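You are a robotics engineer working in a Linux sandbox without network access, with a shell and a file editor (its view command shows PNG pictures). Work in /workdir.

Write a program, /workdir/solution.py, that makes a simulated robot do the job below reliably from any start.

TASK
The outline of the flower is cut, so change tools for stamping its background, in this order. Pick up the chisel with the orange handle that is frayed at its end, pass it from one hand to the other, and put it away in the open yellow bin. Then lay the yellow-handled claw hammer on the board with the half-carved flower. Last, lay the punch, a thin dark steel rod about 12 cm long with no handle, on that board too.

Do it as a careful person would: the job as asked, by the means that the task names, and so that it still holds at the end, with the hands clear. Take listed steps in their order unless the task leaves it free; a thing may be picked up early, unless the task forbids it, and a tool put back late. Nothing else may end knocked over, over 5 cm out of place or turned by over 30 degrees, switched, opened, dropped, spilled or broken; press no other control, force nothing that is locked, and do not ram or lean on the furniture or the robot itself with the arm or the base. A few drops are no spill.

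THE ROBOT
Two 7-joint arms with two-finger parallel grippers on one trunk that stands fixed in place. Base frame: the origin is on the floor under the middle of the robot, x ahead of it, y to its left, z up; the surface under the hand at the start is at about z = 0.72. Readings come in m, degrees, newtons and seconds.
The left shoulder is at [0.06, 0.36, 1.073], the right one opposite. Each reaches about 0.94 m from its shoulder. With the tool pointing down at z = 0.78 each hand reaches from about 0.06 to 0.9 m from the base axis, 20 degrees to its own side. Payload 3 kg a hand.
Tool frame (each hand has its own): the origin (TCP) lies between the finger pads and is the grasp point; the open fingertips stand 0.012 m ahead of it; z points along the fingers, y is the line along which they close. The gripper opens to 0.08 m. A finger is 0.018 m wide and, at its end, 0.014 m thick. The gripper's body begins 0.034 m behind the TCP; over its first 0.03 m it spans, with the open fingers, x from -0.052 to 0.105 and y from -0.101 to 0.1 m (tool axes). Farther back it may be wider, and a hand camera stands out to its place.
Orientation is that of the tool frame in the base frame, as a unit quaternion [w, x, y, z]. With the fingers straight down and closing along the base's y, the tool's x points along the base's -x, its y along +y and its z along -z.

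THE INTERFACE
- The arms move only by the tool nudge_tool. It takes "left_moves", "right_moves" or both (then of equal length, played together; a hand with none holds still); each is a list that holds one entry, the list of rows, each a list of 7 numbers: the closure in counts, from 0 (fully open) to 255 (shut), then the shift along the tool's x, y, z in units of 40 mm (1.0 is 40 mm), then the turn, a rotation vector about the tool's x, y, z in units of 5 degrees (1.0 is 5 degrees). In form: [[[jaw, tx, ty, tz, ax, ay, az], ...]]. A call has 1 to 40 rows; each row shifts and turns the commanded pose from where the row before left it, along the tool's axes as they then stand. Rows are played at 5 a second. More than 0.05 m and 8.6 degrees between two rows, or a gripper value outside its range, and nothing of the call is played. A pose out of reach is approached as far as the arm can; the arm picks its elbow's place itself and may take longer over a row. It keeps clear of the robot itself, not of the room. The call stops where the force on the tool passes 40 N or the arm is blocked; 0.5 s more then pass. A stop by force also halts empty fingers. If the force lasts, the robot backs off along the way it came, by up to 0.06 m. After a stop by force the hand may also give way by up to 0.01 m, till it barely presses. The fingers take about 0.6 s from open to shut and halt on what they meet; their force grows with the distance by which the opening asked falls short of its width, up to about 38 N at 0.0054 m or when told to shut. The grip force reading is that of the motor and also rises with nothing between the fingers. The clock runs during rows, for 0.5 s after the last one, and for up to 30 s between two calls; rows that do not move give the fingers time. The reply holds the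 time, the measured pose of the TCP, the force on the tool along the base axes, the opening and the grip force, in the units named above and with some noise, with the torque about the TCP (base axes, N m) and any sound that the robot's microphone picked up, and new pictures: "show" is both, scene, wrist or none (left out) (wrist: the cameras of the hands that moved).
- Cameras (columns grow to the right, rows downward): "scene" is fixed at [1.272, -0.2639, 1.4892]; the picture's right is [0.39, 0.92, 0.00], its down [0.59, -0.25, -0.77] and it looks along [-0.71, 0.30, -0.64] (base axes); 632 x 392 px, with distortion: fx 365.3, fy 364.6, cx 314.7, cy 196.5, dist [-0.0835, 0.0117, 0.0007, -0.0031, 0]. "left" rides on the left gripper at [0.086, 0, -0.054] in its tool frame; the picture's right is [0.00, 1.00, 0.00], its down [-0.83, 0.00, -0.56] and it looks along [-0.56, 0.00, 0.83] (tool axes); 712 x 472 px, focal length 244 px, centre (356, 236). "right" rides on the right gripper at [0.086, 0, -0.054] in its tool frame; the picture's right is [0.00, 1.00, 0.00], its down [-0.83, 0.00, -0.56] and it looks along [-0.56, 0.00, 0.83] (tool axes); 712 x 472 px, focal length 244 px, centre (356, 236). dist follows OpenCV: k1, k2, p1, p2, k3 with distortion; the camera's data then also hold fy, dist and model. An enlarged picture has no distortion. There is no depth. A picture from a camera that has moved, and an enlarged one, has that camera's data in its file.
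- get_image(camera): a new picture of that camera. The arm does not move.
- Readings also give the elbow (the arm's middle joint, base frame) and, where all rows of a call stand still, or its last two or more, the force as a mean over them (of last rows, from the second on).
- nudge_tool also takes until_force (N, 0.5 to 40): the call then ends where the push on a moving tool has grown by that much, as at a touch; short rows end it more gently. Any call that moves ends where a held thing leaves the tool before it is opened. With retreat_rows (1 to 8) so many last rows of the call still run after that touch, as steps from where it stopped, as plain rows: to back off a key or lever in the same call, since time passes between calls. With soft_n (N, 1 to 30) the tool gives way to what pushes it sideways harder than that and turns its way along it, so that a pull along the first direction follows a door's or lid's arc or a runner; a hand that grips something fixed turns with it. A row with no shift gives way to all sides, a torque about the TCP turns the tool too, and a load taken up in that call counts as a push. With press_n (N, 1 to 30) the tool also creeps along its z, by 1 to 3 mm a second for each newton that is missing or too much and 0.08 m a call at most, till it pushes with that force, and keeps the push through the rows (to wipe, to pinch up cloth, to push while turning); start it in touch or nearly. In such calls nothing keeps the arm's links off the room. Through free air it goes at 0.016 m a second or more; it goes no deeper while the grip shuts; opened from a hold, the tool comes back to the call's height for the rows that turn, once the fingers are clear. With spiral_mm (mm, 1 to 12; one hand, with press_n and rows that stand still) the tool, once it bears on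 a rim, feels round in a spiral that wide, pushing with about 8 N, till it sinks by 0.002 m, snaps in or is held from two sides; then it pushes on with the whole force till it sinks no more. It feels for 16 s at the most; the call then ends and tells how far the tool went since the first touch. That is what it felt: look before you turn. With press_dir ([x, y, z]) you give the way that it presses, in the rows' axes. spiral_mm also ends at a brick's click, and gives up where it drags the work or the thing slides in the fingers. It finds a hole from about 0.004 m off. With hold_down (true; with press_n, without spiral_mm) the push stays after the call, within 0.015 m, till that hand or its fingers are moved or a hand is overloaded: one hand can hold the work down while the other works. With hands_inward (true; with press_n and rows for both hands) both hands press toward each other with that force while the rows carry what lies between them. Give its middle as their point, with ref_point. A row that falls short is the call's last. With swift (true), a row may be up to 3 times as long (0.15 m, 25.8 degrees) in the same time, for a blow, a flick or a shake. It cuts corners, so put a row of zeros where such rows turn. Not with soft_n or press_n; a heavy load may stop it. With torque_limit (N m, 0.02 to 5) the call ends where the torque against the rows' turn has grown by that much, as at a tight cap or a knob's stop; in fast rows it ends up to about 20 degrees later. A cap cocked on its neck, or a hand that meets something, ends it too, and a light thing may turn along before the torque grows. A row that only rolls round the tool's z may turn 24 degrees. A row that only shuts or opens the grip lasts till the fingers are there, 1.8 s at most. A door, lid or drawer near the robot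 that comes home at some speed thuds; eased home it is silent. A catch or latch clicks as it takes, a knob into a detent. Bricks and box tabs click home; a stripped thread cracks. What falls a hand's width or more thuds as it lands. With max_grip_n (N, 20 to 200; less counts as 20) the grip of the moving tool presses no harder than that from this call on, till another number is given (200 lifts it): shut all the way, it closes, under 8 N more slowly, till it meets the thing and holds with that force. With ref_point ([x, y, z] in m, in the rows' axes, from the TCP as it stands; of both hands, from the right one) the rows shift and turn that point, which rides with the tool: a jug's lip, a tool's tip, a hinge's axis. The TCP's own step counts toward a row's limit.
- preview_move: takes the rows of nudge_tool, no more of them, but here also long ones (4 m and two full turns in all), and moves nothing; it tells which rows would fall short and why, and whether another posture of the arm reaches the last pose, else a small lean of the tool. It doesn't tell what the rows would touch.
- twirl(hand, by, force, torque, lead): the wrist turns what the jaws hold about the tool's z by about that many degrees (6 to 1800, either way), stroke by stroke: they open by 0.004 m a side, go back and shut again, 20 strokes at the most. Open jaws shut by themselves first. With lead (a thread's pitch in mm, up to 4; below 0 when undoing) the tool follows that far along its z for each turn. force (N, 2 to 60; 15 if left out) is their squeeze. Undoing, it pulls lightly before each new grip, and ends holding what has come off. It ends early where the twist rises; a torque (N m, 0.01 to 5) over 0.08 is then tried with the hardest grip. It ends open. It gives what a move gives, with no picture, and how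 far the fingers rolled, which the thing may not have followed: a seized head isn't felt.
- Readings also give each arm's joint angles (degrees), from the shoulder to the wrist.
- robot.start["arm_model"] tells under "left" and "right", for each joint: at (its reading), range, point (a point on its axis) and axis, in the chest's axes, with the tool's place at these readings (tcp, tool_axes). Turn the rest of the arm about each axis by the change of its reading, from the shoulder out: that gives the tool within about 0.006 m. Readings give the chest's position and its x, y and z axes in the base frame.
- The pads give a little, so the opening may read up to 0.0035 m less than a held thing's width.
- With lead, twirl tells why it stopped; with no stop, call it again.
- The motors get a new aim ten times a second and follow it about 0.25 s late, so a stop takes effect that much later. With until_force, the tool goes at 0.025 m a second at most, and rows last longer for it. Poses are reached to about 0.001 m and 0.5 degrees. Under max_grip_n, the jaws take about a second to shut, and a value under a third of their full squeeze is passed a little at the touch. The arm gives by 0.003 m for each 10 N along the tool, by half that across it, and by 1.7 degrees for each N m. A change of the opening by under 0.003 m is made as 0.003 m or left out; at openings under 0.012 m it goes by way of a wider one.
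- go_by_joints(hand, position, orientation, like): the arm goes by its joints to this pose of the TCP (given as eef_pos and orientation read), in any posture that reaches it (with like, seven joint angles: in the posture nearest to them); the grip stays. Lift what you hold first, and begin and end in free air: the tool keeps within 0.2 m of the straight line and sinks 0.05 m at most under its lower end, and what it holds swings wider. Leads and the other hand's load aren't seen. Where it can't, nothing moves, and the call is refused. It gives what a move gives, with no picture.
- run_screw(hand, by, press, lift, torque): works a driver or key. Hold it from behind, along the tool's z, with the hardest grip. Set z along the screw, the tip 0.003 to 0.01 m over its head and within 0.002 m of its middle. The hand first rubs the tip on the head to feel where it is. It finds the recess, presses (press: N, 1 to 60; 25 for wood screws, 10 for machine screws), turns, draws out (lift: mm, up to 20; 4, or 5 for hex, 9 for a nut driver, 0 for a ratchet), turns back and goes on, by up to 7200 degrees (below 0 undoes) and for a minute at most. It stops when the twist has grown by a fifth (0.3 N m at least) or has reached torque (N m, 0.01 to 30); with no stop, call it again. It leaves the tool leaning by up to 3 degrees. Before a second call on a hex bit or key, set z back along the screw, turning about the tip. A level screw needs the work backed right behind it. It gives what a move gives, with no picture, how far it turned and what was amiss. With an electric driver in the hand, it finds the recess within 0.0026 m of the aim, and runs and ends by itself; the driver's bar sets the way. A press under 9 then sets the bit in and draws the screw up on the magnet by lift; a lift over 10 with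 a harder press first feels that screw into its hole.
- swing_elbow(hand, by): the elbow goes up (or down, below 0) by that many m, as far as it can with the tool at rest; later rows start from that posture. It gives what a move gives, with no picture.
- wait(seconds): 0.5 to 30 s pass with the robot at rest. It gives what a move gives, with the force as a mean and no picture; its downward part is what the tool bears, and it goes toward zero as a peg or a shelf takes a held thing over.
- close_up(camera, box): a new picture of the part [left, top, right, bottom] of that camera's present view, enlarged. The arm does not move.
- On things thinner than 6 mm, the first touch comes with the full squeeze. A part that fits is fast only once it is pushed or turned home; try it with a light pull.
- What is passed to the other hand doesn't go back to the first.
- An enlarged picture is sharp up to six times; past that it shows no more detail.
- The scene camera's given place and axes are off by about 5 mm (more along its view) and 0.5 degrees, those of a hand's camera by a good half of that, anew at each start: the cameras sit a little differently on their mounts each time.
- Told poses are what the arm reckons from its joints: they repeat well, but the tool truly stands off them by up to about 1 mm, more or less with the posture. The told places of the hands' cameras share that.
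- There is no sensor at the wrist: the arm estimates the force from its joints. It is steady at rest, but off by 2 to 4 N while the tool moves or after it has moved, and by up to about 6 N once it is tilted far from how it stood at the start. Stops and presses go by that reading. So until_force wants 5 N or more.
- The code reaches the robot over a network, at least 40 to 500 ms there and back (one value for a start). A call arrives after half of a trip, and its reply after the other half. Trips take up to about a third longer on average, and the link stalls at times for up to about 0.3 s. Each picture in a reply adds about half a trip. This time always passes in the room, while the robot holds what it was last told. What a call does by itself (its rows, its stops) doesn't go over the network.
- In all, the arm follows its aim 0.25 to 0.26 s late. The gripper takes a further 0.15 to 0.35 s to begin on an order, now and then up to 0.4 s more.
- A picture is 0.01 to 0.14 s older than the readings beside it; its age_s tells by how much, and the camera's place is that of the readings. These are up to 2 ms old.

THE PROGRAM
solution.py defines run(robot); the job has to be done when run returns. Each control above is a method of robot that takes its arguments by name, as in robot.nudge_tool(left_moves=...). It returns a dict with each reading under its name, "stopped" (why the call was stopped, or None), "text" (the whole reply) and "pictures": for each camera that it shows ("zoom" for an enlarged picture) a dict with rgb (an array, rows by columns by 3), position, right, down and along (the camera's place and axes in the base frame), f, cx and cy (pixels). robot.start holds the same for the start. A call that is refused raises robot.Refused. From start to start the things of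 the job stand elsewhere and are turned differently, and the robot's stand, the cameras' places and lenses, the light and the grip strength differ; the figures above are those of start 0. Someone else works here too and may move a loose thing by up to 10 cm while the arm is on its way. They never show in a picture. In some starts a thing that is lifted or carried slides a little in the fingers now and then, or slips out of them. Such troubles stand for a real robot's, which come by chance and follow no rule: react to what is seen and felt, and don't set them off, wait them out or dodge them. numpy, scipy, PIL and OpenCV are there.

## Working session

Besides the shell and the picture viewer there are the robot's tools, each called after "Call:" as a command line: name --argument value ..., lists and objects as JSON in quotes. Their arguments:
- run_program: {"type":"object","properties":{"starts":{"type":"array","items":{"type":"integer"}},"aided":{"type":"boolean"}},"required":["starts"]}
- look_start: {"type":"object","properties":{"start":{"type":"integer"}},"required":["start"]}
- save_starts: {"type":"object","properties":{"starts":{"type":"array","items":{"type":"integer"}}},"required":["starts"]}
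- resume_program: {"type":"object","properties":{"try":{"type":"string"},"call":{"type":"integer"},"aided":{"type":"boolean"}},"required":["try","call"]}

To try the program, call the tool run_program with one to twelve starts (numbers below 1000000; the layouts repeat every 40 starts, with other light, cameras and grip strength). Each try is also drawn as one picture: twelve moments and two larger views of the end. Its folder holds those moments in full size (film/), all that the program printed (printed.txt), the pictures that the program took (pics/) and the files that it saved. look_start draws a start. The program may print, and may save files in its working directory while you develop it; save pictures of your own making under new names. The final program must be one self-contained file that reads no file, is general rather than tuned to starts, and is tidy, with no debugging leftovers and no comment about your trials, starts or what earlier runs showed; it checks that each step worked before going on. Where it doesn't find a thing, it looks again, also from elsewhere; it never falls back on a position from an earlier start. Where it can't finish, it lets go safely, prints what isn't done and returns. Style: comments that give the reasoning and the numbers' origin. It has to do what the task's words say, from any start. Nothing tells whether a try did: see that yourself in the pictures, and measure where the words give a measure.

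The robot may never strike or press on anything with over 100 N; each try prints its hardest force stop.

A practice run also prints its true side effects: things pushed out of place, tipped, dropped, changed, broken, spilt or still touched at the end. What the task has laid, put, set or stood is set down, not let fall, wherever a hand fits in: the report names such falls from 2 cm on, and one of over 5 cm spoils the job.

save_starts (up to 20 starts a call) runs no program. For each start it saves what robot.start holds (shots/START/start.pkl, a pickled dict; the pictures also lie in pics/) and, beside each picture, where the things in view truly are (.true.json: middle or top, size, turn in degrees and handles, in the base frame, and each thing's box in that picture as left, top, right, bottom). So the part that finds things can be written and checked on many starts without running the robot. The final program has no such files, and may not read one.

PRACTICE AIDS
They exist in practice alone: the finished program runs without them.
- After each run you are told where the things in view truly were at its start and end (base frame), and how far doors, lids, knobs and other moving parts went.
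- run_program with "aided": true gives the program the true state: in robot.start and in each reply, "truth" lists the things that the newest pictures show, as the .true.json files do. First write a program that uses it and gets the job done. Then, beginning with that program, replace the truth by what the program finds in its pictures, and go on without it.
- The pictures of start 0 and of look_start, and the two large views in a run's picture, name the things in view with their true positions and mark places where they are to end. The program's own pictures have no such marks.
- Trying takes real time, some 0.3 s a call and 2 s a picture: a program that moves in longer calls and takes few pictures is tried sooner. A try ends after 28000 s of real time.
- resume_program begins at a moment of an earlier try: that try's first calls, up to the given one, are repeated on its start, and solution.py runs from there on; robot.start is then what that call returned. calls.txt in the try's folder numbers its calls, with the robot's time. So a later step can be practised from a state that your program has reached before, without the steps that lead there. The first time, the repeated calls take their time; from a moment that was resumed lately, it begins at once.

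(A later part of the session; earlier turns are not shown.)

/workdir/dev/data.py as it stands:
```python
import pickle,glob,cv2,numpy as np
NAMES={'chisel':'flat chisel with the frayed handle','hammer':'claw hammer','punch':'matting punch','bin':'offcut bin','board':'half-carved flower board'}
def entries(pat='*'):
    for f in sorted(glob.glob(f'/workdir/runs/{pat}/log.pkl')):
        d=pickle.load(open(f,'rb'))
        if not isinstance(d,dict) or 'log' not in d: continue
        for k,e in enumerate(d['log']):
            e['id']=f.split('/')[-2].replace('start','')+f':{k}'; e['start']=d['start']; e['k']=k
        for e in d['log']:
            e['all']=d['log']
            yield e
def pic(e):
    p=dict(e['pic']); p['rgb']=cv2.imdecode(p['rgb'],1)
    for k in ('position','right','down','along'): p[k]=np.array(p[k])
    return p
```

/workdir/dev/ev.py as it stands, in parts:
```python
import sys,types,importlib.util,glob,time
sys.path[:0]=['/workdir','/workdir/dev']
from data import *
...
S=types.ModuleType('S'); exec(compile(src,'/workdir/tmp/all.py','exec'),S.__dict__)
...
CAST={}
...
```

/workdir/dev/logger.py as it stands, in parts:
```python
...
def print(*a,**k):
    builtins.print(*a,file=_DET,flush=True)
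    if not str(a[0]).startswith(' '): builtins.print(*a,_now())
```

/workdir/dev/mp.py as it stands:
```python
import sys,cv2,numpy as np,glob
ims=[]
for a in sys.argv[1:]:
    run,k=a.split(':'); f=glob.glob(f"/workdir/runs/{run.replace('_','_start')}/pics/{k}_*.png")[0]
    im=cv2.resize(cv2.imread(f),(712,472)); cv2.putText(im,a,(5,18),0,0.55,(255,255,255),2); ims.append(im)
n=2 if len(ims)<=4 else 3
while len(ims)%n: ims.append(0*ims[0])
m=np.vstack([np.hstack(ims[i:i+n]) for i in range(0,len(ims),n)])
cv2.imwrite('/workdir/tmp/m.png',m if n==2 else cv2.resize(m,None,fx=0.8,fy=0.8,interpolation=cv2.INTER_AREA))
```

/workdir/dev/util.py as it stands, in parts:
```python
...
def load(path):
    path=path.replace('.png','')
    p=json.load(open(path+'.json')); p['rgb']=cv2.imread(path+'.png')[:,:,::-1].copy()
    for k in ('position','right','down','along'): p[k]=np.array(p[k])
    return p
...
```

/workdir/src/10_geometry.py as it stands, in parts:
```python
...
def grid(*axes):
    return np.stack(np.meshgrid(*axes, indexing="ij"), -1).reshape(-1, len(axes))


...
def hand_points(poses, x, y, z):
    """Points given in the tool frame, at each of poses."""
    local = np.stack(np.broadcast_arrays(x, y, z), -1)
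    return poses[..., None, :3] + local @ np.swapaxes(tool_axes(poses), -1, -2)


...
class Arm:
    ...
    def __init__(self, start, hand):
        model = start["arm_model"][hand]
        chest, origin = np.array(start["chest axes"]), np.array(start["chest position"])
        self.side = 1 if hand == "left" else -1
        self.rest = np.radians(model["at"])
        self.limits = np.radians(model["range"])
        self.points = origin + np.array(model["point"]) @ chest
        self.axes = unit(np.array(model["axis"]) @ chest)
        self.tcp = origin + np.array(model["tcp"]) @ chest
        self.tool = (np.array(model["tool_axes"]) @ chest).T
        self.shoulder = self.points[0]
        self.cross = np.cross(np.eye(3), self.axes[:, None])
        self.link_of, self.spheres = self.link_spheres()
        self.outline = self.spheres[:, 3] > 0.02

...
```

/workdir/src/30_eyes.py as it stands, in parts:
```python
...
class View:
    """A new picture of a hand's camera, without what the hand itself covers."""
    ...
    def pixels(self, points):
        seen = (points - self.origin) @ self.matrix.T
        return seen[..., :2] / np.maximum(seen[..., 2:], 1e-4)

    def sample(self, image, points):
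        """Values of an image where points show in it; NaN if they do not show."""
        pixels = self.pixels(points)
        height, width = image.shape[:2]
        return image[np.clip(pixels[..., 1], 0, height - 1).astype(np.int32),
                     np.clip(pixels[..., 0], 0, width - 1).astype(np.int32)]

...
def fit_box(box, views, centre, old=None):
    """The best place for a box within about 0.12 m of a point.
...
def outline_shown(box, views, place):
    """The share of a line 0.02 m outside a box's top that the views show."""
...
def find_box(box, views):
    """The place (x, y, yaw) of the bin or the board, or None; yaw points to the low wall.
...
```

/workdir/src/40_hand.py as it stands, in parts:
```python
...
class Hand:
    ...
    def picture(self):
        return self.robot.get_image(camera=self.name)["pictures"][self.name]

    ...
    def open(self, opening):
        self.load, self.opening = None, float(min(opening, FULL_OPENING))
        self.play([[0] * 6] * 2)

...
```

Call:
run_program --starts '[412,413,414,415,416,417,418,419,420,421,422,423]' --aided false

```text
start 412: the program ran to its end; ended at 293 s after 111 calls; force stops 0; side effects: none; picture: runs/037_start412/film.png
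truly, at the start (base frame, m): flat chisel with the frayed handle middle [0.677, -0.325, 0.734], turned 100.0 degrees; offcut bin middle [0.613, 0.271, 0.783], turned 98.0 degrees; claw hammer middle [0.797, 0.041, 0.734], turned 102.0 degrees; half-carved flower board middle [0.472, -0.227, 0.729], turned -91.0 degrees; matting punch middle [0.835, 0.302, 0.725], turned -45.0 degrees; folded sanding pad middle [0.688, -0.219, 0.724]; pink table cover middle [0.592, -0.225, 0.699], its own corners [[0.968, -0.503, 0.595], [0.968, 0.17, 0.72], [0.348, 0.158, 0.595], [0.312, -0.531, 0.56]], 76% lying open; wrapped sweet middle [0.721, -0.048, 0.726], turned 140.0 degrees
truly, at the end (base frame, m): flat chisel with the frayed handle middle [0.602, 0.271, 0.737], turned 171.0 degrees; offcut bin middle [0.612, 0.272, 0.783], turned 98.0 degrees; claw hammer middle [0.461, -0.223, 0.752], turned 178.0 degrees; half-carved flower board middle [0.472, -0.228, 0.729], turned -92.0 degrees; matting punch middle [0.528, -0.229, 0.743], turned -92.0 degrees; practice blank middle [0.445, 0.6, 0.729], turned 92.0 degrees; pencil middle [0.555, 0.51, 0.724], turned 93.0 degrees; wood chip middle [0.41, 0.405, 0.721], turned -105.0 degrees; wood chip middle [0.52, 0.395, 0.721], turned -161.0 degrees
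Once more: the punch slipped out of the fingers.
The job is done.

start 413: the program ran to its end; ended at 529 s after 217 calls; force stops 0; side effects: sweet was pushed out of place; picture: runs/037_start413/film.png
truly, at the start (base frame, m): flat chisel with the frayed handle middle [0.726, -0.325, 0.734], turned 100.0 degrees; offcut bin middle [0.649, 0.267, 0.783], turned -90.0 degrees; claw hammer middle [0.847, 0.041, 0.734], turned 102.0 degrees; half-carved flower board middle [0.551, -0.29, 0.729], turned -81.0 degrees; matting punch middle [0.836, 0.33, 0.725], turned 24.0 degrees; pink table cover middle [0.641, -0.225, 0.699], its own corners [[1.018, -0.503, 0.595], [1.018, 0.17, 0.72], [0.397, 0.158, 0.595], [0.363, -0.537, 0.561]], 76% lying open; folded sanding pad middle [0.738, -0.219, 0.724]; wood chip middle [0.57, 0.395, 0.721], turned -161.0 degrees
truly, at the end (base frame, m): offcut bin middle [0.649, 0.267, 0.783], turned -91.0 degrees; claw hammer middle [0.553, -0.278, 0.752], turned 8.0 degrees; half-carved flower board middle [0.55, -0.29, 0.729], turned -81.0 degrees; matting punch middle [0.613, -0.278, 0.743], turned -82.0 degrees; practice blank middle [0.495, 0.6, 0.729], turned 92.0 degrees; pencil middle [0.605, 0.51, 0.724], turned 93.0 degrees
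truly, parts that move: right bench drawer slides from 0 (shut) to 300 (open) mm: 0 at the start, 0 to 0 on the way, 0 at the end
Once more: the chisel slipped out of the fingers.
Once more: the chisel slipped out of the fingers.
Once more: the chisel is no longer where it was.
Once more: the punch is no longer where it was.
Once more: the punch slipped out of the fingers.
Once more: the punch slipped out of the fingers.
The job is done.

start 414: the program ran to its end; ended at 727 s after 251 calls; force stops 0; side effects: none; picture: runs/037_start414/film.png
truly, at the start (base frame, m): flat chisel with the frayed handle middle [0.676, -0.325, 0.734], turned 100.0 degrees; offcut bin middle [0.475, 0.202, 0.783], turned -160.0 degrees; claw hammer middle [0.797, 0.041, 0.734], turned 102.0 degrees; half-carved flower board middle [0.504, -0.173, 0.729], turned -91.0 degrees; matting punch middle [0.826, 0.286, 0.725], turned -98.0 degrees; folded sanding pad middle [0.688, -0.219, 0.724]
truly, at the end (base frame, m): flat chisel with the frayed handle middle [0.676, -0.325, 0.734], turned 100.0 degrees; offcut bin middle [0.475, 0.202, 0.783], turned -160.0 degrees; claw hammer middle [0.797, 0.041, 0.734], turned 102.0 degrees; half-carved flower board middle [0.504, -0.173, 0.729], turned -91.0 degrees; matting punch middle [0.826, 0.286, 0.725], turned -98.0 degrees; practice blank middle [0.445, 0.6, 0.729], turned 92.0 degrees; pencil middle [0.555, 0.51, 0.724], turned 93.0 degrees; wood chip middle [0.595, 0.64, 0.721], turned 95.0 degrees; wood chip middle [0.41, 0.405, 0.721], turned -105.0 degrees; wooden mallet middle [0.75, 0.705, 0.75], turned -178.0 degrees; wood chip middle [0.52, 0.395, 0.721], turned -161.0 degrees
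Once more: the chisel is no longer where it was.
Once more: the chisel is nowhere to be seen.
Once more: the chisel is nowhere to be seen.
Once more: the chisel is nowhere to be seen.
Once more: the chisel is nowhere to be seen.
Once more: the chisel is nowhere to be seen.
Once more: the chisel is nowhere to be seen.
Once more: the chisel is nowhere to be seen.
Once more: the chisel is nowhere to be seen.
Once more: the chisel is nowhere to be seen.
Once more: the chisel is nowhere to be seen.
Once more: the chisel is nowhere to be seen.
Once more: the chisel is nowhere to be seen.
Once more: the chisel is nowhere to be seen.
Once more: the chisel is nowhere to be seen.
Once more: the chisel is nowhere to be seen.
Not done: putting the chisel into the bin, laying the hammer, laying the punch.

start 415: the program ran to its end; ended at 285 s after 96 calls; force stops 0; side effects: none; picture: runs/037_start415/film.png
truly, at the start (base frame, m): flat chisel with the frayed handle middle [0.577, -0.275, 0.734], turned 100.0 degrees; offcut bin middle [0.502, 0.31, 0.783], turned 107.0 degrees; claw hammer middle [0.697, 0.091, 0.734], turned 102.0 degrees; half-carved flower board middle [0.443, -0.111, 0.729], turned 90.0 degrees; matting punch middle [0.802, 0.273, 0.725], turned 13.0 degrees; folded sanding pad middle [0.588, -0.169, 0.724]; wrapped sweet middle [0.621, 0.002, 0.726], turned 140.0 degrees; gouge middle [0.646, 0.453, 0.732], turned -179.0 degrees
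truly, at the end (base frame, m): offcut bin middle [0.502, 0.311, 0.783], turned 107.0 degrees; claw hammer middle [0.435, -0.114, 0.752], turned 180.0 degrees; half-carved flower board middle [0.443, -0.111, 0.729], turned 90.0 degrees; matting punch middle [0.501, -0.086, 0.743], turned 89.0 degrees; practice blank middle [0.345, 0.65, 0.729], turned 92.0 degrees; diamond honing plate middle [0.67, 0.625, 0.728], turned -180.0 degrees
The job is done.

start 416: the program ran to its end; ended at 261 s after 96 calls; force stops 0; side effects: none; picture: runs/037_start416/film.png
truly, at the start (base frame, m): flat chisel with the frayed handle middle [0.578, -0.175, 0.734], turned 101.0 degrees; offcut bin middle [0.391, 0.355, 0.783], turned 1.0 degrees; claw hammer middle [0.697, 0.191, 0.734], turned 102.0 degrees; half-carved flower board middle [0.361, -0.065, 0.729], turned -100.0 degrees; matting punch middle [0.829, 0.374, 0.725], turned 48.0 degrees; folded sanding pad middle [0.588, -0.069, 0.724]; wrapped sweet middle [0.621, 0.102, 0.726], turned 140.0 degrees; pink table cover middle [0.491, -0.075, 0.699], its own corners [[0.868, -0.353, 0.595], [0.868, 0.32, 0.72], [0.247, 0.308, 0.595], [0.213, -0.386, 0.56]], 76% lying open
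truly, at the end (base frame, m): flat chisel with the frayed handle middle [0.41, 0.356, 0.736], turned -78.0 degrees; offcut bin middle [0.391, 0.354, 0.783], turned 1.0 degrees; claw hammer middle [0.369, -0.044, 0.752], turned -11.0 degrees; half-carved flower board middle [0.361, -0.066, 0.729], turned -100.0 degrees; matting punch middle [0.43, -0.046, 0.743], turned 79.0 degrees; pencil middle [0.455, 0.66, 0.724], turned 93.0 degrees; practice blank middle [0.345, 0.75, 0.729], turned 92.0 degrees; gouge middle [0.646, 0.553, 0.732], turned -179.0 degrees; wooden mallet middle [0.65, 0.855, 0.75], turned -178.0 degrees; diamond honing plate middle [0.67, 0.725, 0.728], turned -180.0 degrees; narrow chisel middle [0.681, 0.601, 0.732], turned -174.0 degrees
truly, parts that move: left bench drawer slides from 0 (shut) to 300 (open) mm: 0 at the start, 0 to 0 on the way, 0 at the end
The job is done.

start 417: the program ran to its end; ended at 260 s after 101 calls; force stops 0; side effects: none; picture: runs/037_start417/film.png
truly, at the start (base frame, m): flat chisel with the frayed handle middle [0.576, -0.275, 0.734], turned 100.0 degrees; offcut bin middle [0.573, 0.306, 0.783], turned -106.0 degrees; claw hammer middle [0.697, 0.091, 0.734], turned 102.0 degrees; half-carved flower board middle [0.406, -0.088, 0.729], turned -95.0 degrees; matting punch middle [0.81, 0.246, 0.725], turned -138.0 degrees; folded sanding pad middle [0.588, -0.169, 0.724]; pink table cover middle [0.492, -0.175, 0.699], its own corners [[0.868, -0.453, 0.595], [0.868, 0.22, 0.72], [0.247, 0.208, 0.595], [0.213, -0.487, 0.561]], 76% lying open; wrapped sweet middle [0.621, 0.002, 0.726], turned 140.0 degrees; gouge middle [0.646, 0.453, 0.732], turned -179.0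 degrees; wood chip middle [0.42, 0.445, 0.721], turned -161.0 degrees
truly, at the end (base frame, m): flat chisel with the frayed handle middle [0.567, 0.294, 0.736], turned 174.0 degrees; offcut bin middle [0.573, 0.306, 0.783], turned -106.0 degrees; claw hammer middle [0.398, -0.086, 0.752], turned 173.0 degrees; half-carved flower board middle [0.405, -0.088, 0.729], turned -96.0 degrees; matting punch middle [0.468, -0.065, 0.743], turned -97.0 degrees; practice blank middle [0.345, 0.65, 0.729], turned 92.0 degrees; pencil middle [0.455, 0.56, 0.724], turned 93.0 degrees; wooden mallet middle [0.65, 0.755, 0.75], turned -178.0 degrees; diamond honing plate middle [0.67, 0.625, 0.728], turned -180.0 degrees
truly, parts that move: left bench drawer slides from 0 (shut) to 300 (open) mm: 0 at the start, 0 to 0 on the way, 0 at the end
The job is done.

start 418: the program ran to its end; ended at 271 s after 94 calls; force stops 0; side effects: none; picture: runs/037_start418/film.png
truly, at the start (base frame, m): flat chisel with the frayed handle middle [0.726, -0.325, 0.734], turned 100.0 degrees; offcut bin middle [0.519, 0.242, 0.783], turned 28.0 degrees; claw hammer middle [0.847, 0.041, 0.734], turned 102.0 degrees; half-carved flower board middle [0.483, -0.231, 0.729], turned 85.0 degrees; matting punch middle [0.82, 0.269, 0.725], turned 94.0 degrees
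truly, at the end (base frame, m): flat chisel with the frayed handle middle [0.511, 0.225, 0.736], turned -41.0 degrees; offcut bin middle [0.519, 0.242, 0.783], turned 28.0 degrees; claw hammer middle [0.478, -0.242, 0.752], turned 174.0 degrees; half-carved flower board middle [0.483, -0.231, 0.729], turned 85.0 degrees; matting punch middle [0.549, -0.205, 0.743], turned 84.0 degrees; practice blank middle [0.495, 0.6, 0.729], turned 92.0 degrees; pencil middle [0.605, 0.51, 0.724], turned 93.0 degrees
truly, parts that move: left bench drawer slides from 0 (shut) to 300 (open) mm: 0 at the start, 0 to 0 on the way, 0 at the end
The job is done.

start 419: the program ran to its end; ended at 256 s after 96 calls; force stops 0; side effects: none; picture: runs/037_start419/film.png
truly, at the start (base frame, m): flat chisel with the frayed handle middle [0.728, -0.325, 0.734], turned 101.0 degrees; offcut bin middle [0.507, 0.228, 0.783], turned -63.0 degrees; claw hammer middle [0.847, 0.041, 0.734], turned 102.0 degrees; half-carved flower board middle [0.496, -0.186, 0.729], turned 96.0 degrees; matting punch middle [0.76, 0.303, 0.725], turned 121.0 degrees; wood chip middle [0.57, 0.395, 0.721], turned -161.0 degrees; wood chip middle [0.46, 0.405, 0.721], turned -105.0 degrees; pencil middle [0.605, 0.51, 0.724], turned 93.0 degrees; gouge middle [0.796, 0.403, 0.732], turned -179.0 degrees
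truly, at the end (base frame, m): offcut bin middle [0.506, 0.228, 0.783], turned -64.0 degrees; claw hammer middle [0.494, -0.193, 0.752], turned -175.0 degrees; half-carved flower board middle [0.495, -0.187, 0.729], turned 95.0 degrees; matting punch middle [0.56, -0.177, 0.743], turned 95.0 degrees; practice blank middle [0.495, 0.6, 0.729], turned 92.0 degrees; pencil middle [0.605, 0.51, 0.724], turned 93.0 degrees
The job is done.

start 420: the program ran to its end; ended at 270 s after 97 calls; force stops 0; side effects: none; picture: runs/037_start420/film.png
truly, at the start (base frame, m): flat chisel with the frayed handle middle [0.678, -0.275, 0.734], turned 101.0 degrees; offcut bin middle [0.483, 0.312, 0.783], turned -90.0 degrees; claw hammer middle [0.797, 0.091, 0.734], turned 102.0 degrees; half-carved flower board middle [0.478, -0.151, 0.729], turned -93.0 degrees; matting punch middle [0.849, 0.311, 0.725], turned -162.0 degrees; wood chip middle [0.52, 0.445, 0.721], turned -161.0 degrees; folded sanding pad middle [0.688, -0.169, 0.724]; pink table cover middle [0.591, -0.175, 0.699], its own corners [[0.968, -0.453, 0.595], [0.968, 0.22, 0.72], [0.348, 0.208, 0.595], [0.313, -0.487, 0.561]], 76% lying open; wood chip middle [0.41, 0.455, 0.721], turned -105.0 degrees; wrapped sweet middle [0.721, 0.002, 0.726], turned 140.0 degrees; pencil middle [0.555, 0.56, 0.724], turned 93.0 degrees; gouge middle [0.746, 0.453, 0.732], turned -179.0 degrees
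truly, at the end (base frame, m): flat chisel with the frayed handle middle [0.494, 0.329, 0.736], turned -19.0 degrees; offcut bin middle [0.484, 0.311, 0.783], turned -89.0 degrees; claw hammer middle [0.482, -0.133, 0.752], turned -4.0 degrees; half-carved flower board middle [0.477, -0.152, 0.729], turned -93.0 degrees; matting punch middle [0.531, -0.153, 0.743], turned -94.0 degrees; practice blank middle [0.445, 0.65, 0.729], turned 92.0 degrees; pencil middle [0.555, 0.56, 0.724], turned 93.0 degrees; wooden mallet middle [0.75, 0.755, 0.75], turned -178.0 degrees
The job is done.

start 421: the program ran to its end; ended at 269 s after 95 calls; force stops 0; side effects: none; picture: runs/037_start421/film.png
truly, at the start (base frame, m): flat chisel with the frayed handle middle [0.776, -0.375, 0.734], turned 100.0 degrees; offcut bin middle [0.593, 0.182, 0.783], turned 167.0 degrees; claw hammer middle [0.897, -0.009, 0.734], turned 102.0 degrees; half-carved flower board middle [0.643, -0.211, 0.729], turned 90.0 degrees; matting punch middle [0.89, 0.159, 0.725], turned -35.0 degrees; wood chip middle [0.62, 0.345, 0.721], turned -161.0 degrees; wood chip middle [0.51, 0.355, 0.721], turned -105.0 degrees; pink table cover middle [0.691, -0.275, 0.699], its own corners [[1.068, -0.553, 0.595], [1.068, 0.12, 0.72], [0.448, 0.108, 0.595], [0.412, -0.586, 0.561]], 76% lying open
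truly, at the end (base frame, m): offcut bin middle [0.593, 0.181, 0.783], turned 168.0 degrees; claw hammer middle [0.649, -0.197, 0.752], turned -2.0 degrees; half-carved flower board middle [0.644, -0.212, 0.729], turned 90.0 degrees; matting punch middle [0.596, -0.189, 0.743], turned -81.0 degrees; practice blank middle [0.545, 0.55, 0.729], turned 92.0 degrees
truly, parts that move: right bench drawer slides from 0 (shut) to 300 (open) mm: 0 at the start, 0 to 0 on the way, 0 at the end
The job is done.

start 422: the program ran to its end; ended at 280 s after 99 calls; force stops 0; side effects: none; picture: runs/037_start422/film.png
truly, at the start (base frame, m): flat chisel with the frayed handle middle [0.578, -0.375, 0.734], turned 101.0 degrees; offcut bin middle [0.373, 0.166, 0.783], turned 153.0 degrees; claw hammer middle [0.697, -0.009, 0.734], turned 102.0 degrees; half-carved flower board middle [0.397, -0.334, 0.729], turned 81.0 degrees; matting punch middle [0.839, 0.334, 0.725], turned -56.0 degrees; folded sanding pad middle [0.588, -0.269, 0.724]; pink table cover middle [0.492, -0.275, 0.699], its own corners [[0.868, -0.553, 0.595], [0.868, 0.12, 0.72], [0.247, 0.108, 0.595], [0.213, -0.585, 0.56]], 76% lying open
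truly, at the end (base frame, m): offcut bin middle [0.373, 0.165, 0.783], turned 153.0 degrees; claw hammer middle [0.406, -0.322, 0.752], turned -10.0 degrees; half-carved flower board middle [0.396, -0.335, 0.729], turned 81.0 degrees; matting punch middle [0.458, -0.34, 0.743], turned -100.0 degrees; practice blank middle [0.345, 0.55, 0.729], turned 92.0 degrees; wooden mallet middle [0.65, 0.655, 0.75], turned -178.0 degrees; pencil middle [0.455, 0.46, 0.724], turned 93.0 degrees; diamond honing plate middle [0.67, 0.525, 0.728], turned -180.0 degrees
The job is done.

start 423: the program ran to its end; ended at 289 s after 94 calls; force stops 0; side effects: none; picture: runs/037_start423/film.png
truly, at the start (base frame, m): flat chisel with the frayed handle middle [0.776, -0.325, 0.734], turned 100.0 degrees; offcut bin middle [0.554, 0.285, 0.783], turned -84.0 degrees; claw hammer middle [0.897, 0.041, 0.734], turned 102.0 degrees; half-carved flower board middle [0.556, -0.228, 0.729], turned -90.0 degrees; matting punch middle [0.838, 0.207, 0.725], turned 77.0 degrees; wood chip middle [0.51, 0.405, 0.721], turned -105.0 degrees; pink table cover middle [0.691, -0.225, 0.699], its own corners [[1.068, -0.503, 0.595], [1.068, 0.17, 0.72], [0.446, 0.158, 0.595], [0.411, -0.534, 0.56]], 76% lying open; folded sanding pad middle [0.788, -0.219, 0.724]; pencil middle [0.655, 0.51, 0.724], turned 93.0 degrees
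truly, at the end (base frame, m): flat chisel with the frayed handle middle [0.544, 0.274, 0.736], turned 166.0 degrees; offcut bin middle [0.553, 0.287, 0.783], turned -84.0 degrees; claw hammer middle [0.561, -0.213, 0.752], turned 0.0 degrees; half-carved flower board middle [0.556, -0.228, 0.729], turned -90.0 degrees; matting punch middle [0.613, -0.223, 0.743], turned 89.0 degrees; practice blank middle [0.545, 0.6, 0.729], turned 92.0 degrees; pencil middle [0.655, 0.51, 0.724], turned 93.0 degrees
The job is done.
```

```bash
cd /workdir; ls runs/037_start414/pics/*.png | head -24 | xargs -n1 basename | tr '\n' ' '; python3 dev/mp.py 037_414:002 037_414:007 037_414:012 037_414:014 037_414:018 037_414:021 2>&1 | tail -1
```

```text
000_left.png 000_right.png 000_scene.png 002_left.png 004_left.png 007_right.png 009_right.png 012_right.png 015_right.png 019_right.png 023_left.png 026_left.png 029_right.png 031_right.png 035_right.png 039_left.png 042_left.png 045_right.png 047_right.png 051_right.png 053_right.png 057_right.png 059_right.png 062_right.png IndexError: list index out of range
```

```bash
cd /workdir; python3 dev/mp.py 037_414:002 037_414:007 037_414:012 037_414:015 037_414:019 037_414:029
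```

```text
(no output)
```

View /workdir/tmp/m.png

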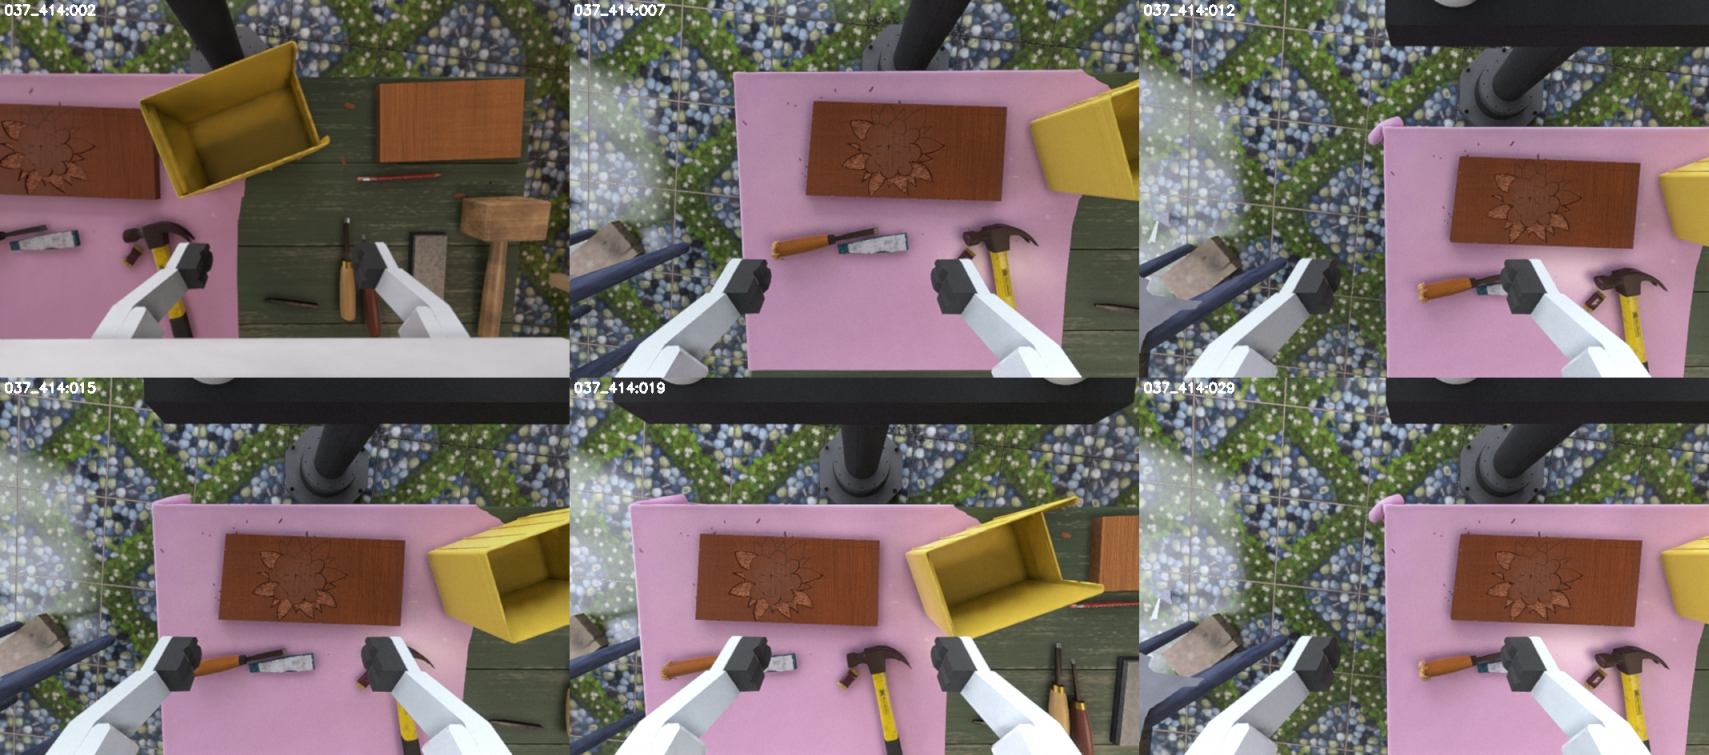

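```bash
cd /workdir; cat runs/037_start414/pics/007_right.json | head -c 700; echo; cat > dev/raw.py <<'E'
"""Views from the pics/ folder of a run without a log."""
import sys,json; sys.path.insert(0,'/workdir/dev')
from ev import *
def rawpic(f):
    p=json.load(open(f.replace('.png','.json'))); p['rgb']=cv2.imread(f)[:,:,::-1].copy()
    for k in ('position','right','down','along'): p[k]=np.array(p[k])
    return p
def rawhand(f,width=0.08):
    p=rawpic(f); C=np.array([[0,1,0],[-0.829,0,-0.559],[-0.559,0,0.829]])
    axes=np.array([p['right'],p['down'],p['along']]).T@C
    tcp=p['position']-axes@np.array(S.CAMERA)
    pose=np.array([*tcp,np.arctan2(-axes[0,1],axes[1,1]),np.arctan2(axes[2,0],-axes[2,2])])
    return types.SimpleNamespace(cast=None,picture=lambda:p,pose=pose,axes=axes,width=width,load=None,hold=None)
def rawfiles(run): return [f for f in sorted(glob.glob(f'/workdir/runs/{run}/pics/*.png')) if '/000_' not in f]
def rawview(run,k,width=0.08,cast=None):
    fs=rawfiles(run); f=next(f for f in fs if f'/{k:03d}_' in f); cam=f.split('_')[-1]
    first=next(g for g in fs if g.endswith(cam))
    if first not in CAST:
        g=rawhand(first); S.View(g); CAST[first]=g.cast
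    h=rawhand(f,width); h.cast=CAST[first] if cast is None else cast
    return S.View(h)
E
cat > tmp/t1.py <<'E'
import sys; sys.path.insert(0,'/workdir/dev')
from raw import *
run='037_start414'
V=[rawview(run,k) for k in (2,4,7,9)]
print([v.hand.cast for v in V])
for v in V:
    for name,p in (('board',[0.504,-0.05,0.738]),('board2',[0.504,-0.31,0.738]),('orange',[0.684,-0.37,0.745]),('blank',[0.445,0.6,0.738]),('cloth',[0.8,-0.25,0.72])):
        pts=np.array(p)+S.grid([-.004,0,.004],[-.01,0,.01],[0])
        print(name,np.nanmedian(v.sample(v.colour,pts),0),end=' ')
    print()
print(S.find_box(S.BIN,V),S.find_box(S.BOARD,V))
for c in ([0.5,-0.17],[0.445,0.6]): 
    f=S.fit_box(S.BOARD,V,np.array(c)); print(f,S.outline_shown(S.BOARD,V,f.where))
E
python3 tmp/t1.py 2>&1 | grep -v Warn | grep -v nanmedian
```

```text
{"position": [0.5488, -0.2688, 1.12], "right": [0.0063, 1.0, -0.0017], "down": [0.9972, -0.0061, 0.0757], "along": [0.0757, -0.0022, -0.9972], "f": 243.6, "cx": 356.0, "cy": 236.0, "age_s": 0.041}
[array([1.02, 1.  , 1.02], dtype=float32), array([1.02, 1.  , 1.02], dtype=float32), array([1.18, 1.  , 1.12], dtype=float32), array([1.18, 1.  , 1.12], dtype=float32)]
board [0.56 0.41 4.07] board2 [nan nan nan] orange [nan nan nan] blank [0.45 0.52 4.45] cloth [ 0.28 -0.15  4.86] 
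board [nan nan nan] board2 [nan nan nan] orange [nan nan nan] blank [nan nan nan] cloth [ 0.26 -0.14  5.06] 
board [0.43 0.55 4.06] board2 [0.4  0.48 4.1 ] orange [0.33 0.71 4.51] blank [nan nan nan] cloth [ 0.09 -0.08  5.  ] 
board [nan nan nan] board2 [nan nan nan] orange [0.33 0.73 4.39] blank [nan nan nan] cloth [ 0.09 -0.08  5.05] 
None None
Fit(where=array([ 0.5 , -0.17,  1.52]), score=np.float32(0.638033)) 1.0
Fit(where=array([0.46, 0.64, 1.6 ]), score=np.float32(0.70383203)) 0.7083333333333334
```

```bash
cd /workdir; cat > tmp/t1.py <<'E'
import sys; sys.path.insert(0,'/workdir/dev')
from raw import *
run='037_start414'; ims=[]
for k,cam in ((0,'right'),(7,'right'),(9,'right'),(2,'left')):
    f=f'/workdir/runs/{run}/pics/{k:03d}_{cam}.png'; h=rawhand(f); v=S.View(h); rgb=h.picture()['rgb']
    side, y, z = S.grid([-1, 1], np.linspace(0.002, 0.006, 5), np.linspace(-0.004, 0.008, 7)).T
    P=S.hand_points(h.pose, 0.009, side * (h.width / 2 + y), z); px=v.pixels(P); c=v.sample(rgb,P)
    print(k,cam,h.cast,c[:35].mean(0),c[35:].mean(0))
    big=cv2.resize(rgb[280:472,120:600],None,fx=1.8,fy=1.8)
    for q in px: cv2.circle(big,tuple(((q-[120,280])*1.8).astype(int)),1,(0,255,0),-1)
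    ims.append(big)
cv2.imwrite('tmp/m.png',np.vstack([np.hstack(ims[:2]),np.hstack(ims[2:])])[:,:,::-1])
E
python3 tmp/t1.py
```

```text
0 right [0.99 1.   1.  ] [69.57 72.23 68.37] [71.11 72.46 66.86]
7 right [1.18 1.   1.12] [116.8   96.6  111.89] [129.63 110.77 122.69]
9 right [1.   1.   0.97] [72.09 75.26 67.74] [76.94 80.03 73.89]
2 left [1.02 1.   1.02] [57.71 56.57 57.23] [94.69 93.83 96.29]
```

View /workdir/tmp/m.png

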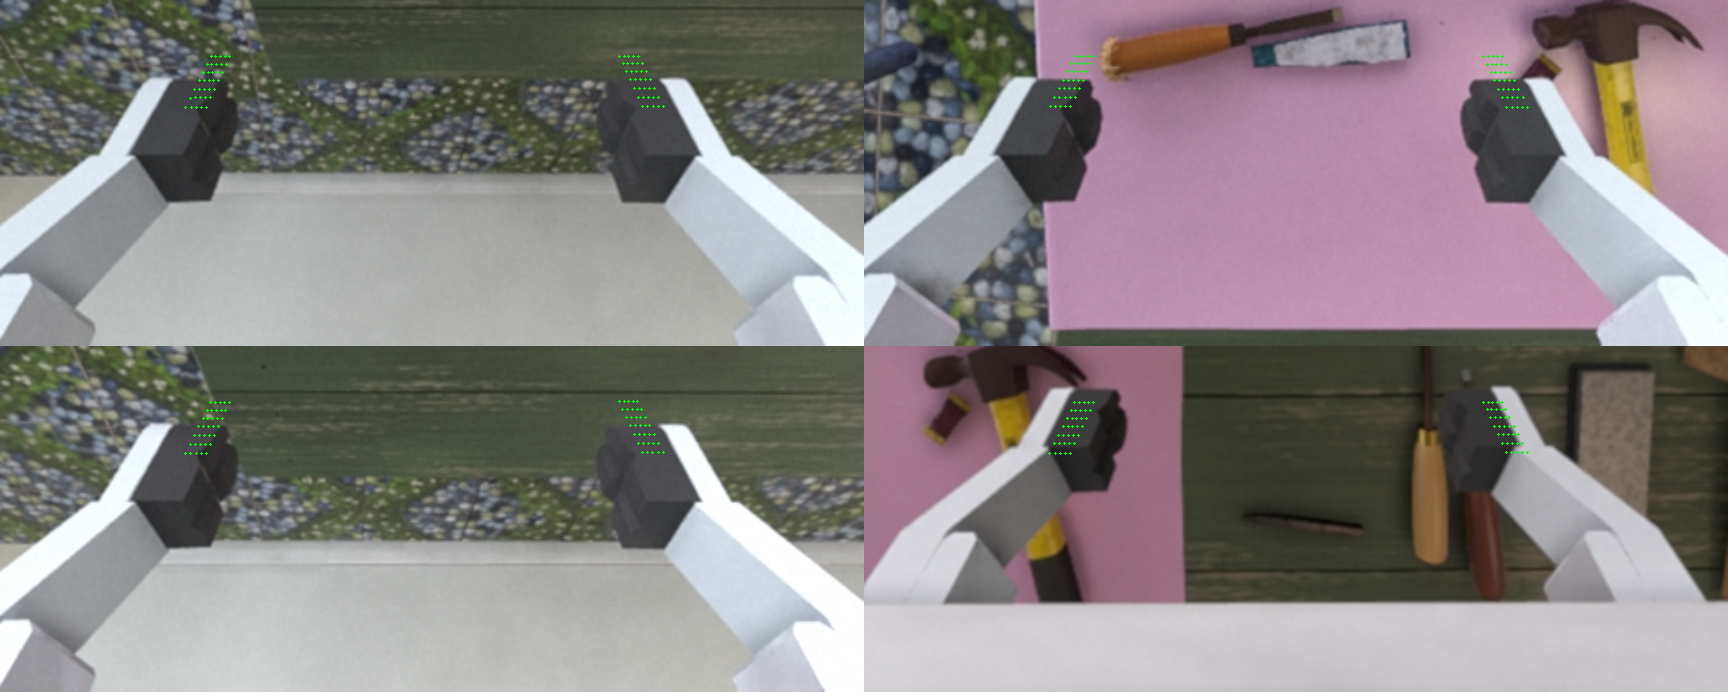

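```bash
cd /workdir; cat > tmp/t3.py <<'E'
import sys; sys.path.insert(0,'/workdir/dev')
from raw import *
import pickle
seen={}
for d in sorted(glob.glob('/workdir/runs/0[2-9]*')):
    st=int(d.split('start')[1])
    fs=rawfiles(d.split('/')[-1])
    for cam in ('left','right'):
        first=next((f for f in fs if f.endswith(cam+'.png')),None)
        if first and int(first.split('/')[-1][:3])<12 and (st,cam) not in seen: seen[st,cam]=first
print(len(seen))
# warp every picture to a common camera (focal length 244) and keep the part with the fingers
out={}
for key,f in seen.items():
    p=rawpic(f); s=244/p['f']
    M=np.array([[s,0,356-s*p['cx']],[0,s,236-s*p['cy']]])
    out[key]=cv2.warpAffine(p['rgb'],M,(712,472),borderMode=cv2.BORDER_REPLICATE)[240:440,120:592]
pickle.dump((seen,out),open('tmp/pads.pkl','wb'))
A=np.array(list(out.values()))
dark=((A.max(-1)<95)&(A.max(-1).astype(int)-A.min(-1)<14)).mean(0)
h=rawhand(seen[next(iter(seen))]); v=S.View(h)
print([ (x,y,z,np.round((v.pixels(S.hand_points(h.pose,x,0.04+y,z))-[356,236])*244/h.picture()['f']+[356-120,236-240])) for x,y,z in ((0.009,0.004,0.002),(0,0.004,0.003),(0.003,0.003,0),(0.009,0.002,-0.005))])
best=np.argwhere(dark>dark.max()-0.02); print(dark.max(),best[best[:,1]>236].mean(0),best[best[:,1]<236].mean(0))
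cv2.imwrite('tmp/m.png',cv2.resize(np.vstack([A.mean(0)[:,:,::-1],np.repeat(255*dark[...,None]**4,3,2)]).astype(np.uint8),None,fx=2,fy=2))
E
python3 tmp/t3.py
```

```text
246
[(0.009, 0.004, 0.002, array([[356.,  85.]])), (0, 0.004, 0.003, array([[349.,  97.]])), (0.003, 0.003, 0, array([[351.,  99.]])), (0.009, 0.002, -0.005, array([[358., 102.]]))]
1.0 [ 92.7  349.04] [ 96.2  121.03]
```

View /workdir/tmp/m.png

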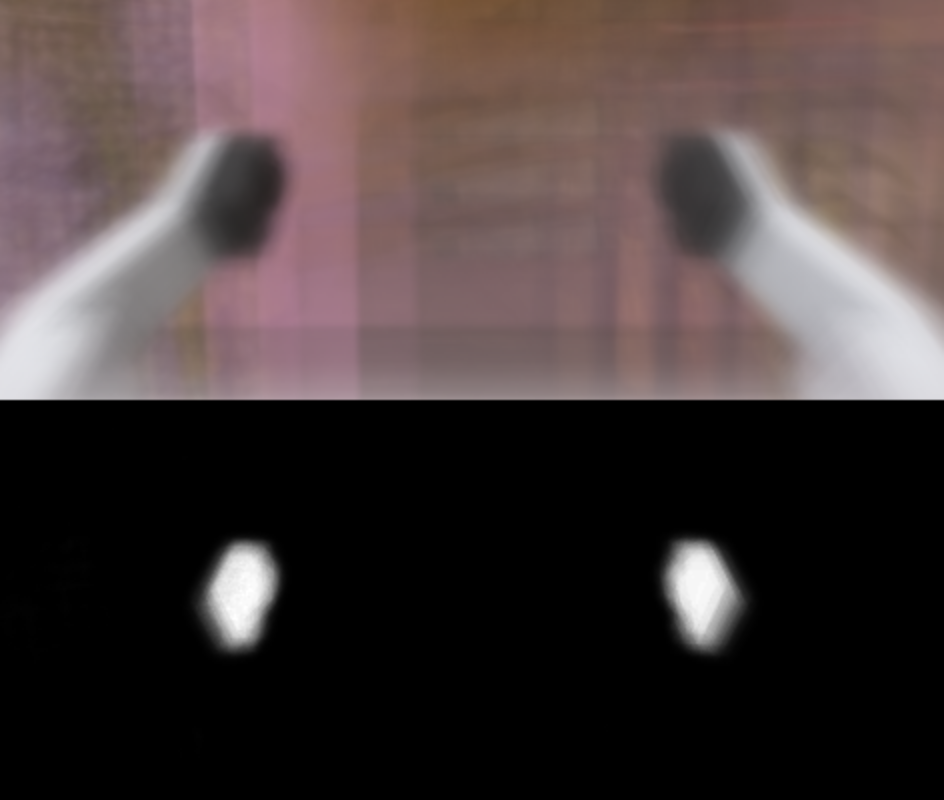

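```bash
cd /workdir; cat > tmp/t4.py <<'E'
import sys; sys.path.insert(0,'/workdir/dev')
from raw import *
import pickle
seen,out=pickle.load(open('tmp/pads.pkl','rb'))
A=np.array(list(out.values())); T=A.mean(0).astype(np.float32).mean(-1)
def est(h,img,x,ys,zs):
    v=S.View(h); side,x,y,z=S.grid([-1,1],x,ys,zs).T
    pads=v.sample(img,S.hand_points(h.pose,x,side*(0.04+y),z))+1
    return np.log(np.median(pads/pads[:,1:2],0))[[0,2]]
rows=[]
for key,f in seen.items():
    g=out[key].astype(np.float32).mean(-1); sh=[]
    for x0 in (60,330):
        t=T[62:135,x0:x0+82]; r=cv2.matchTemplate(g[32:165,x0-30:x0+112],t,cv2.TM_CCOEFF_NORMED); y,x=np.unravel_index(r.argmax(),r.shape); sh+=[x-30,y-30]
    res=[]
    for ff in (f,f[:f.rindex('/')]+f'/000_{key[1]}.png'):
        h=rawhand(ff); img=cv2.GaussianBlur(h.picture()['rgb'].astype(np.float32),(0,0),0.8)
        res+=[*est(h,img,[0.009],np.linspace(.002,.006,5),np.linspace(-.004,.008,7)),*est(h,img,np.linspace(-.002,.004,4),np.linspace(.002,.005,4),np.linspace(.001,.005,4))]
    rows.append([key[0],key[1]=='right',*sh,*res])
R=np.array(rows); np.save('tmp/casts.npy',R)
np.set_printoptions(precision=3)
print('shift pct',np.percentile(R[:,2:6],[2,16,50,84,98],axis=0))
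for n,c in (('old',6),('new',8),('old start',10),('new start',12)): print(n,R[:,c:c+2].mean(0),R[:,c:c+2].std(0),np.abs(R[:,c:c+2]).max(0))
d=R[:,8:10]-R[:,6:8]; print('new-old',np.median(d,0),np.percentile(np.abs(d),[50,90,99],axis=0))
print(R[np.abs(d).max(1)>0.03])
d=R[:,8:10]-R[:,12:14]; print('new-newstart',np.median(d,0),np.abs(d).max(0))
E
python3 tmp/t4.py
```

```text
shift pct [[-15.1 -10.  -14.  -11. ]
 [ -7.   -5.   -7.   -4. ]
 [  0.    0.    1.    1. ]
 [  7.    5.    8.8   6. ]
 [ 11.   11.   17.1  13. ]]
old [0.023 0.017] [0.032 0.026] [0.166 0.122]
new [0.045 0.012] [0.034 0.028] [0.152 0.126]
old start [0.028 0.02 ] [0.031 0.025] [0.138 0.121]
new start [0.039 0.01 ] [0.032 0.026] [0.144 0.113]
new-old [ 0.02  -0.003] [[0.02  0.005]
 [0.043 0.017]
 [0.053 0.035]]
[[ 63.      0.     -5.    ...   0.057  -0.015   0.041]
 [ 63.      1.      1.    ...   0.057  -0.028   0.047]
 [ 64.      0.     -7.    ...  -0.016   0.065  -0.016]
 ...
 [421.      0.     -7.    ...   0.002   0.065  -0.046]
 [421.      1.     -5.    ...   0.023   0.07    0.021]
 [423.      1.     -5.    ...   0.029   0.072   0.015]]
new-newstart [0.005 0.002] [0.037 0.03 ]
```

```bash
cd /workdir; sed -i 's/np.linspace(-.002,.004,4),np.linspace(.002,.005,4),np.linspace(.001,.005,4)/[0.009],np.linspace(.0005,.0035,5),np.linspace(-.004,.002,7)/' tmp/t4.py; sed -i 's/^print(R\[np.abs(d).max(1)>0.03\])/np.set_printoptions(threshold=10000); print(R[np.abs(d).max(1)>0.025])/' tmp/t4.py; python3 tmp/t4.py | tail -n +6; ls runs/037_start413/pics/*.png | xargs -n1 basename | sed 's/.png//' | head -40 | tr '\n' ' '
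```

```text
old [0.023 0.017] [0.032 0.026] [0.166 0.122]
new [0.026 0.014] [0.031 0.027] [0.132 0.125]
old start [0.028 0.02 ] [0.031 0.025] [0.138 0.121]
new start [0.03  0.017] [0.031 0.025] [0.135 0.116]
new-old [ 0.003 -0.002] [[0.003 0.003]
 [0.012 0.008]
 [0.027 0.03 ]]
[[ 80.      1.     -5.     -8.    -13.    -10.      0.018   0.018   0.044   0.023   0.023   0.015   0.034   0.011]
 [227.      0.    -14.      1.     -9.      3.     -0.009   0.043   0.011   0.017  -0.01    0.042  -0.002   0.029]
 [230.      0.    -16.     -1.      5.      1.      0.06   -0.027   0.072  -0.053   0.068  -0.027   0.073  -0.051]
 [250.      0.     -8.     -3.      8.      0.     -0.001   0.061   0.024   0.056   0.003   0.056   0.008   0.047]
 [254.      1.    -13.      0.      5.      0.     -0.002   0.03    0.032   0.03    0.013   0.029   0.036   0.018]
 [257.      0.    -14.     -4.     -1.     -3.      0.081  -0.056   0.108  -0.108   0.088  -0.051   0.097  -0.082]
 [261.      0.    -10.     -4.    -11.     -2.      0.047  -0.002   0.069  -0.035   0.047  -0.001   0.053  -0.031]
 [414.      1.    -18.     20.     11.     21.      0.166   0.109  -0.001   0.054  -0.014  -0.002   0.006   0.035]]
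new-newstart [-0.004 -0.003] [0.022 0.026]
000_left 000_right 000_scene 002_left 004_left 007_right 009_right 012_right 014_right 018_right 021_right 031_right 033_right 037_right 039_right 046_right 053_right 061_left 068_left 071_left 075_left 077_left 081_left 084_left 087_left 090_left 092_left 096_left 098_left 104_left 106_left 116_left 119_left 121_left 124_left 127_left 129_left 136_left 146_right 148_right 
```

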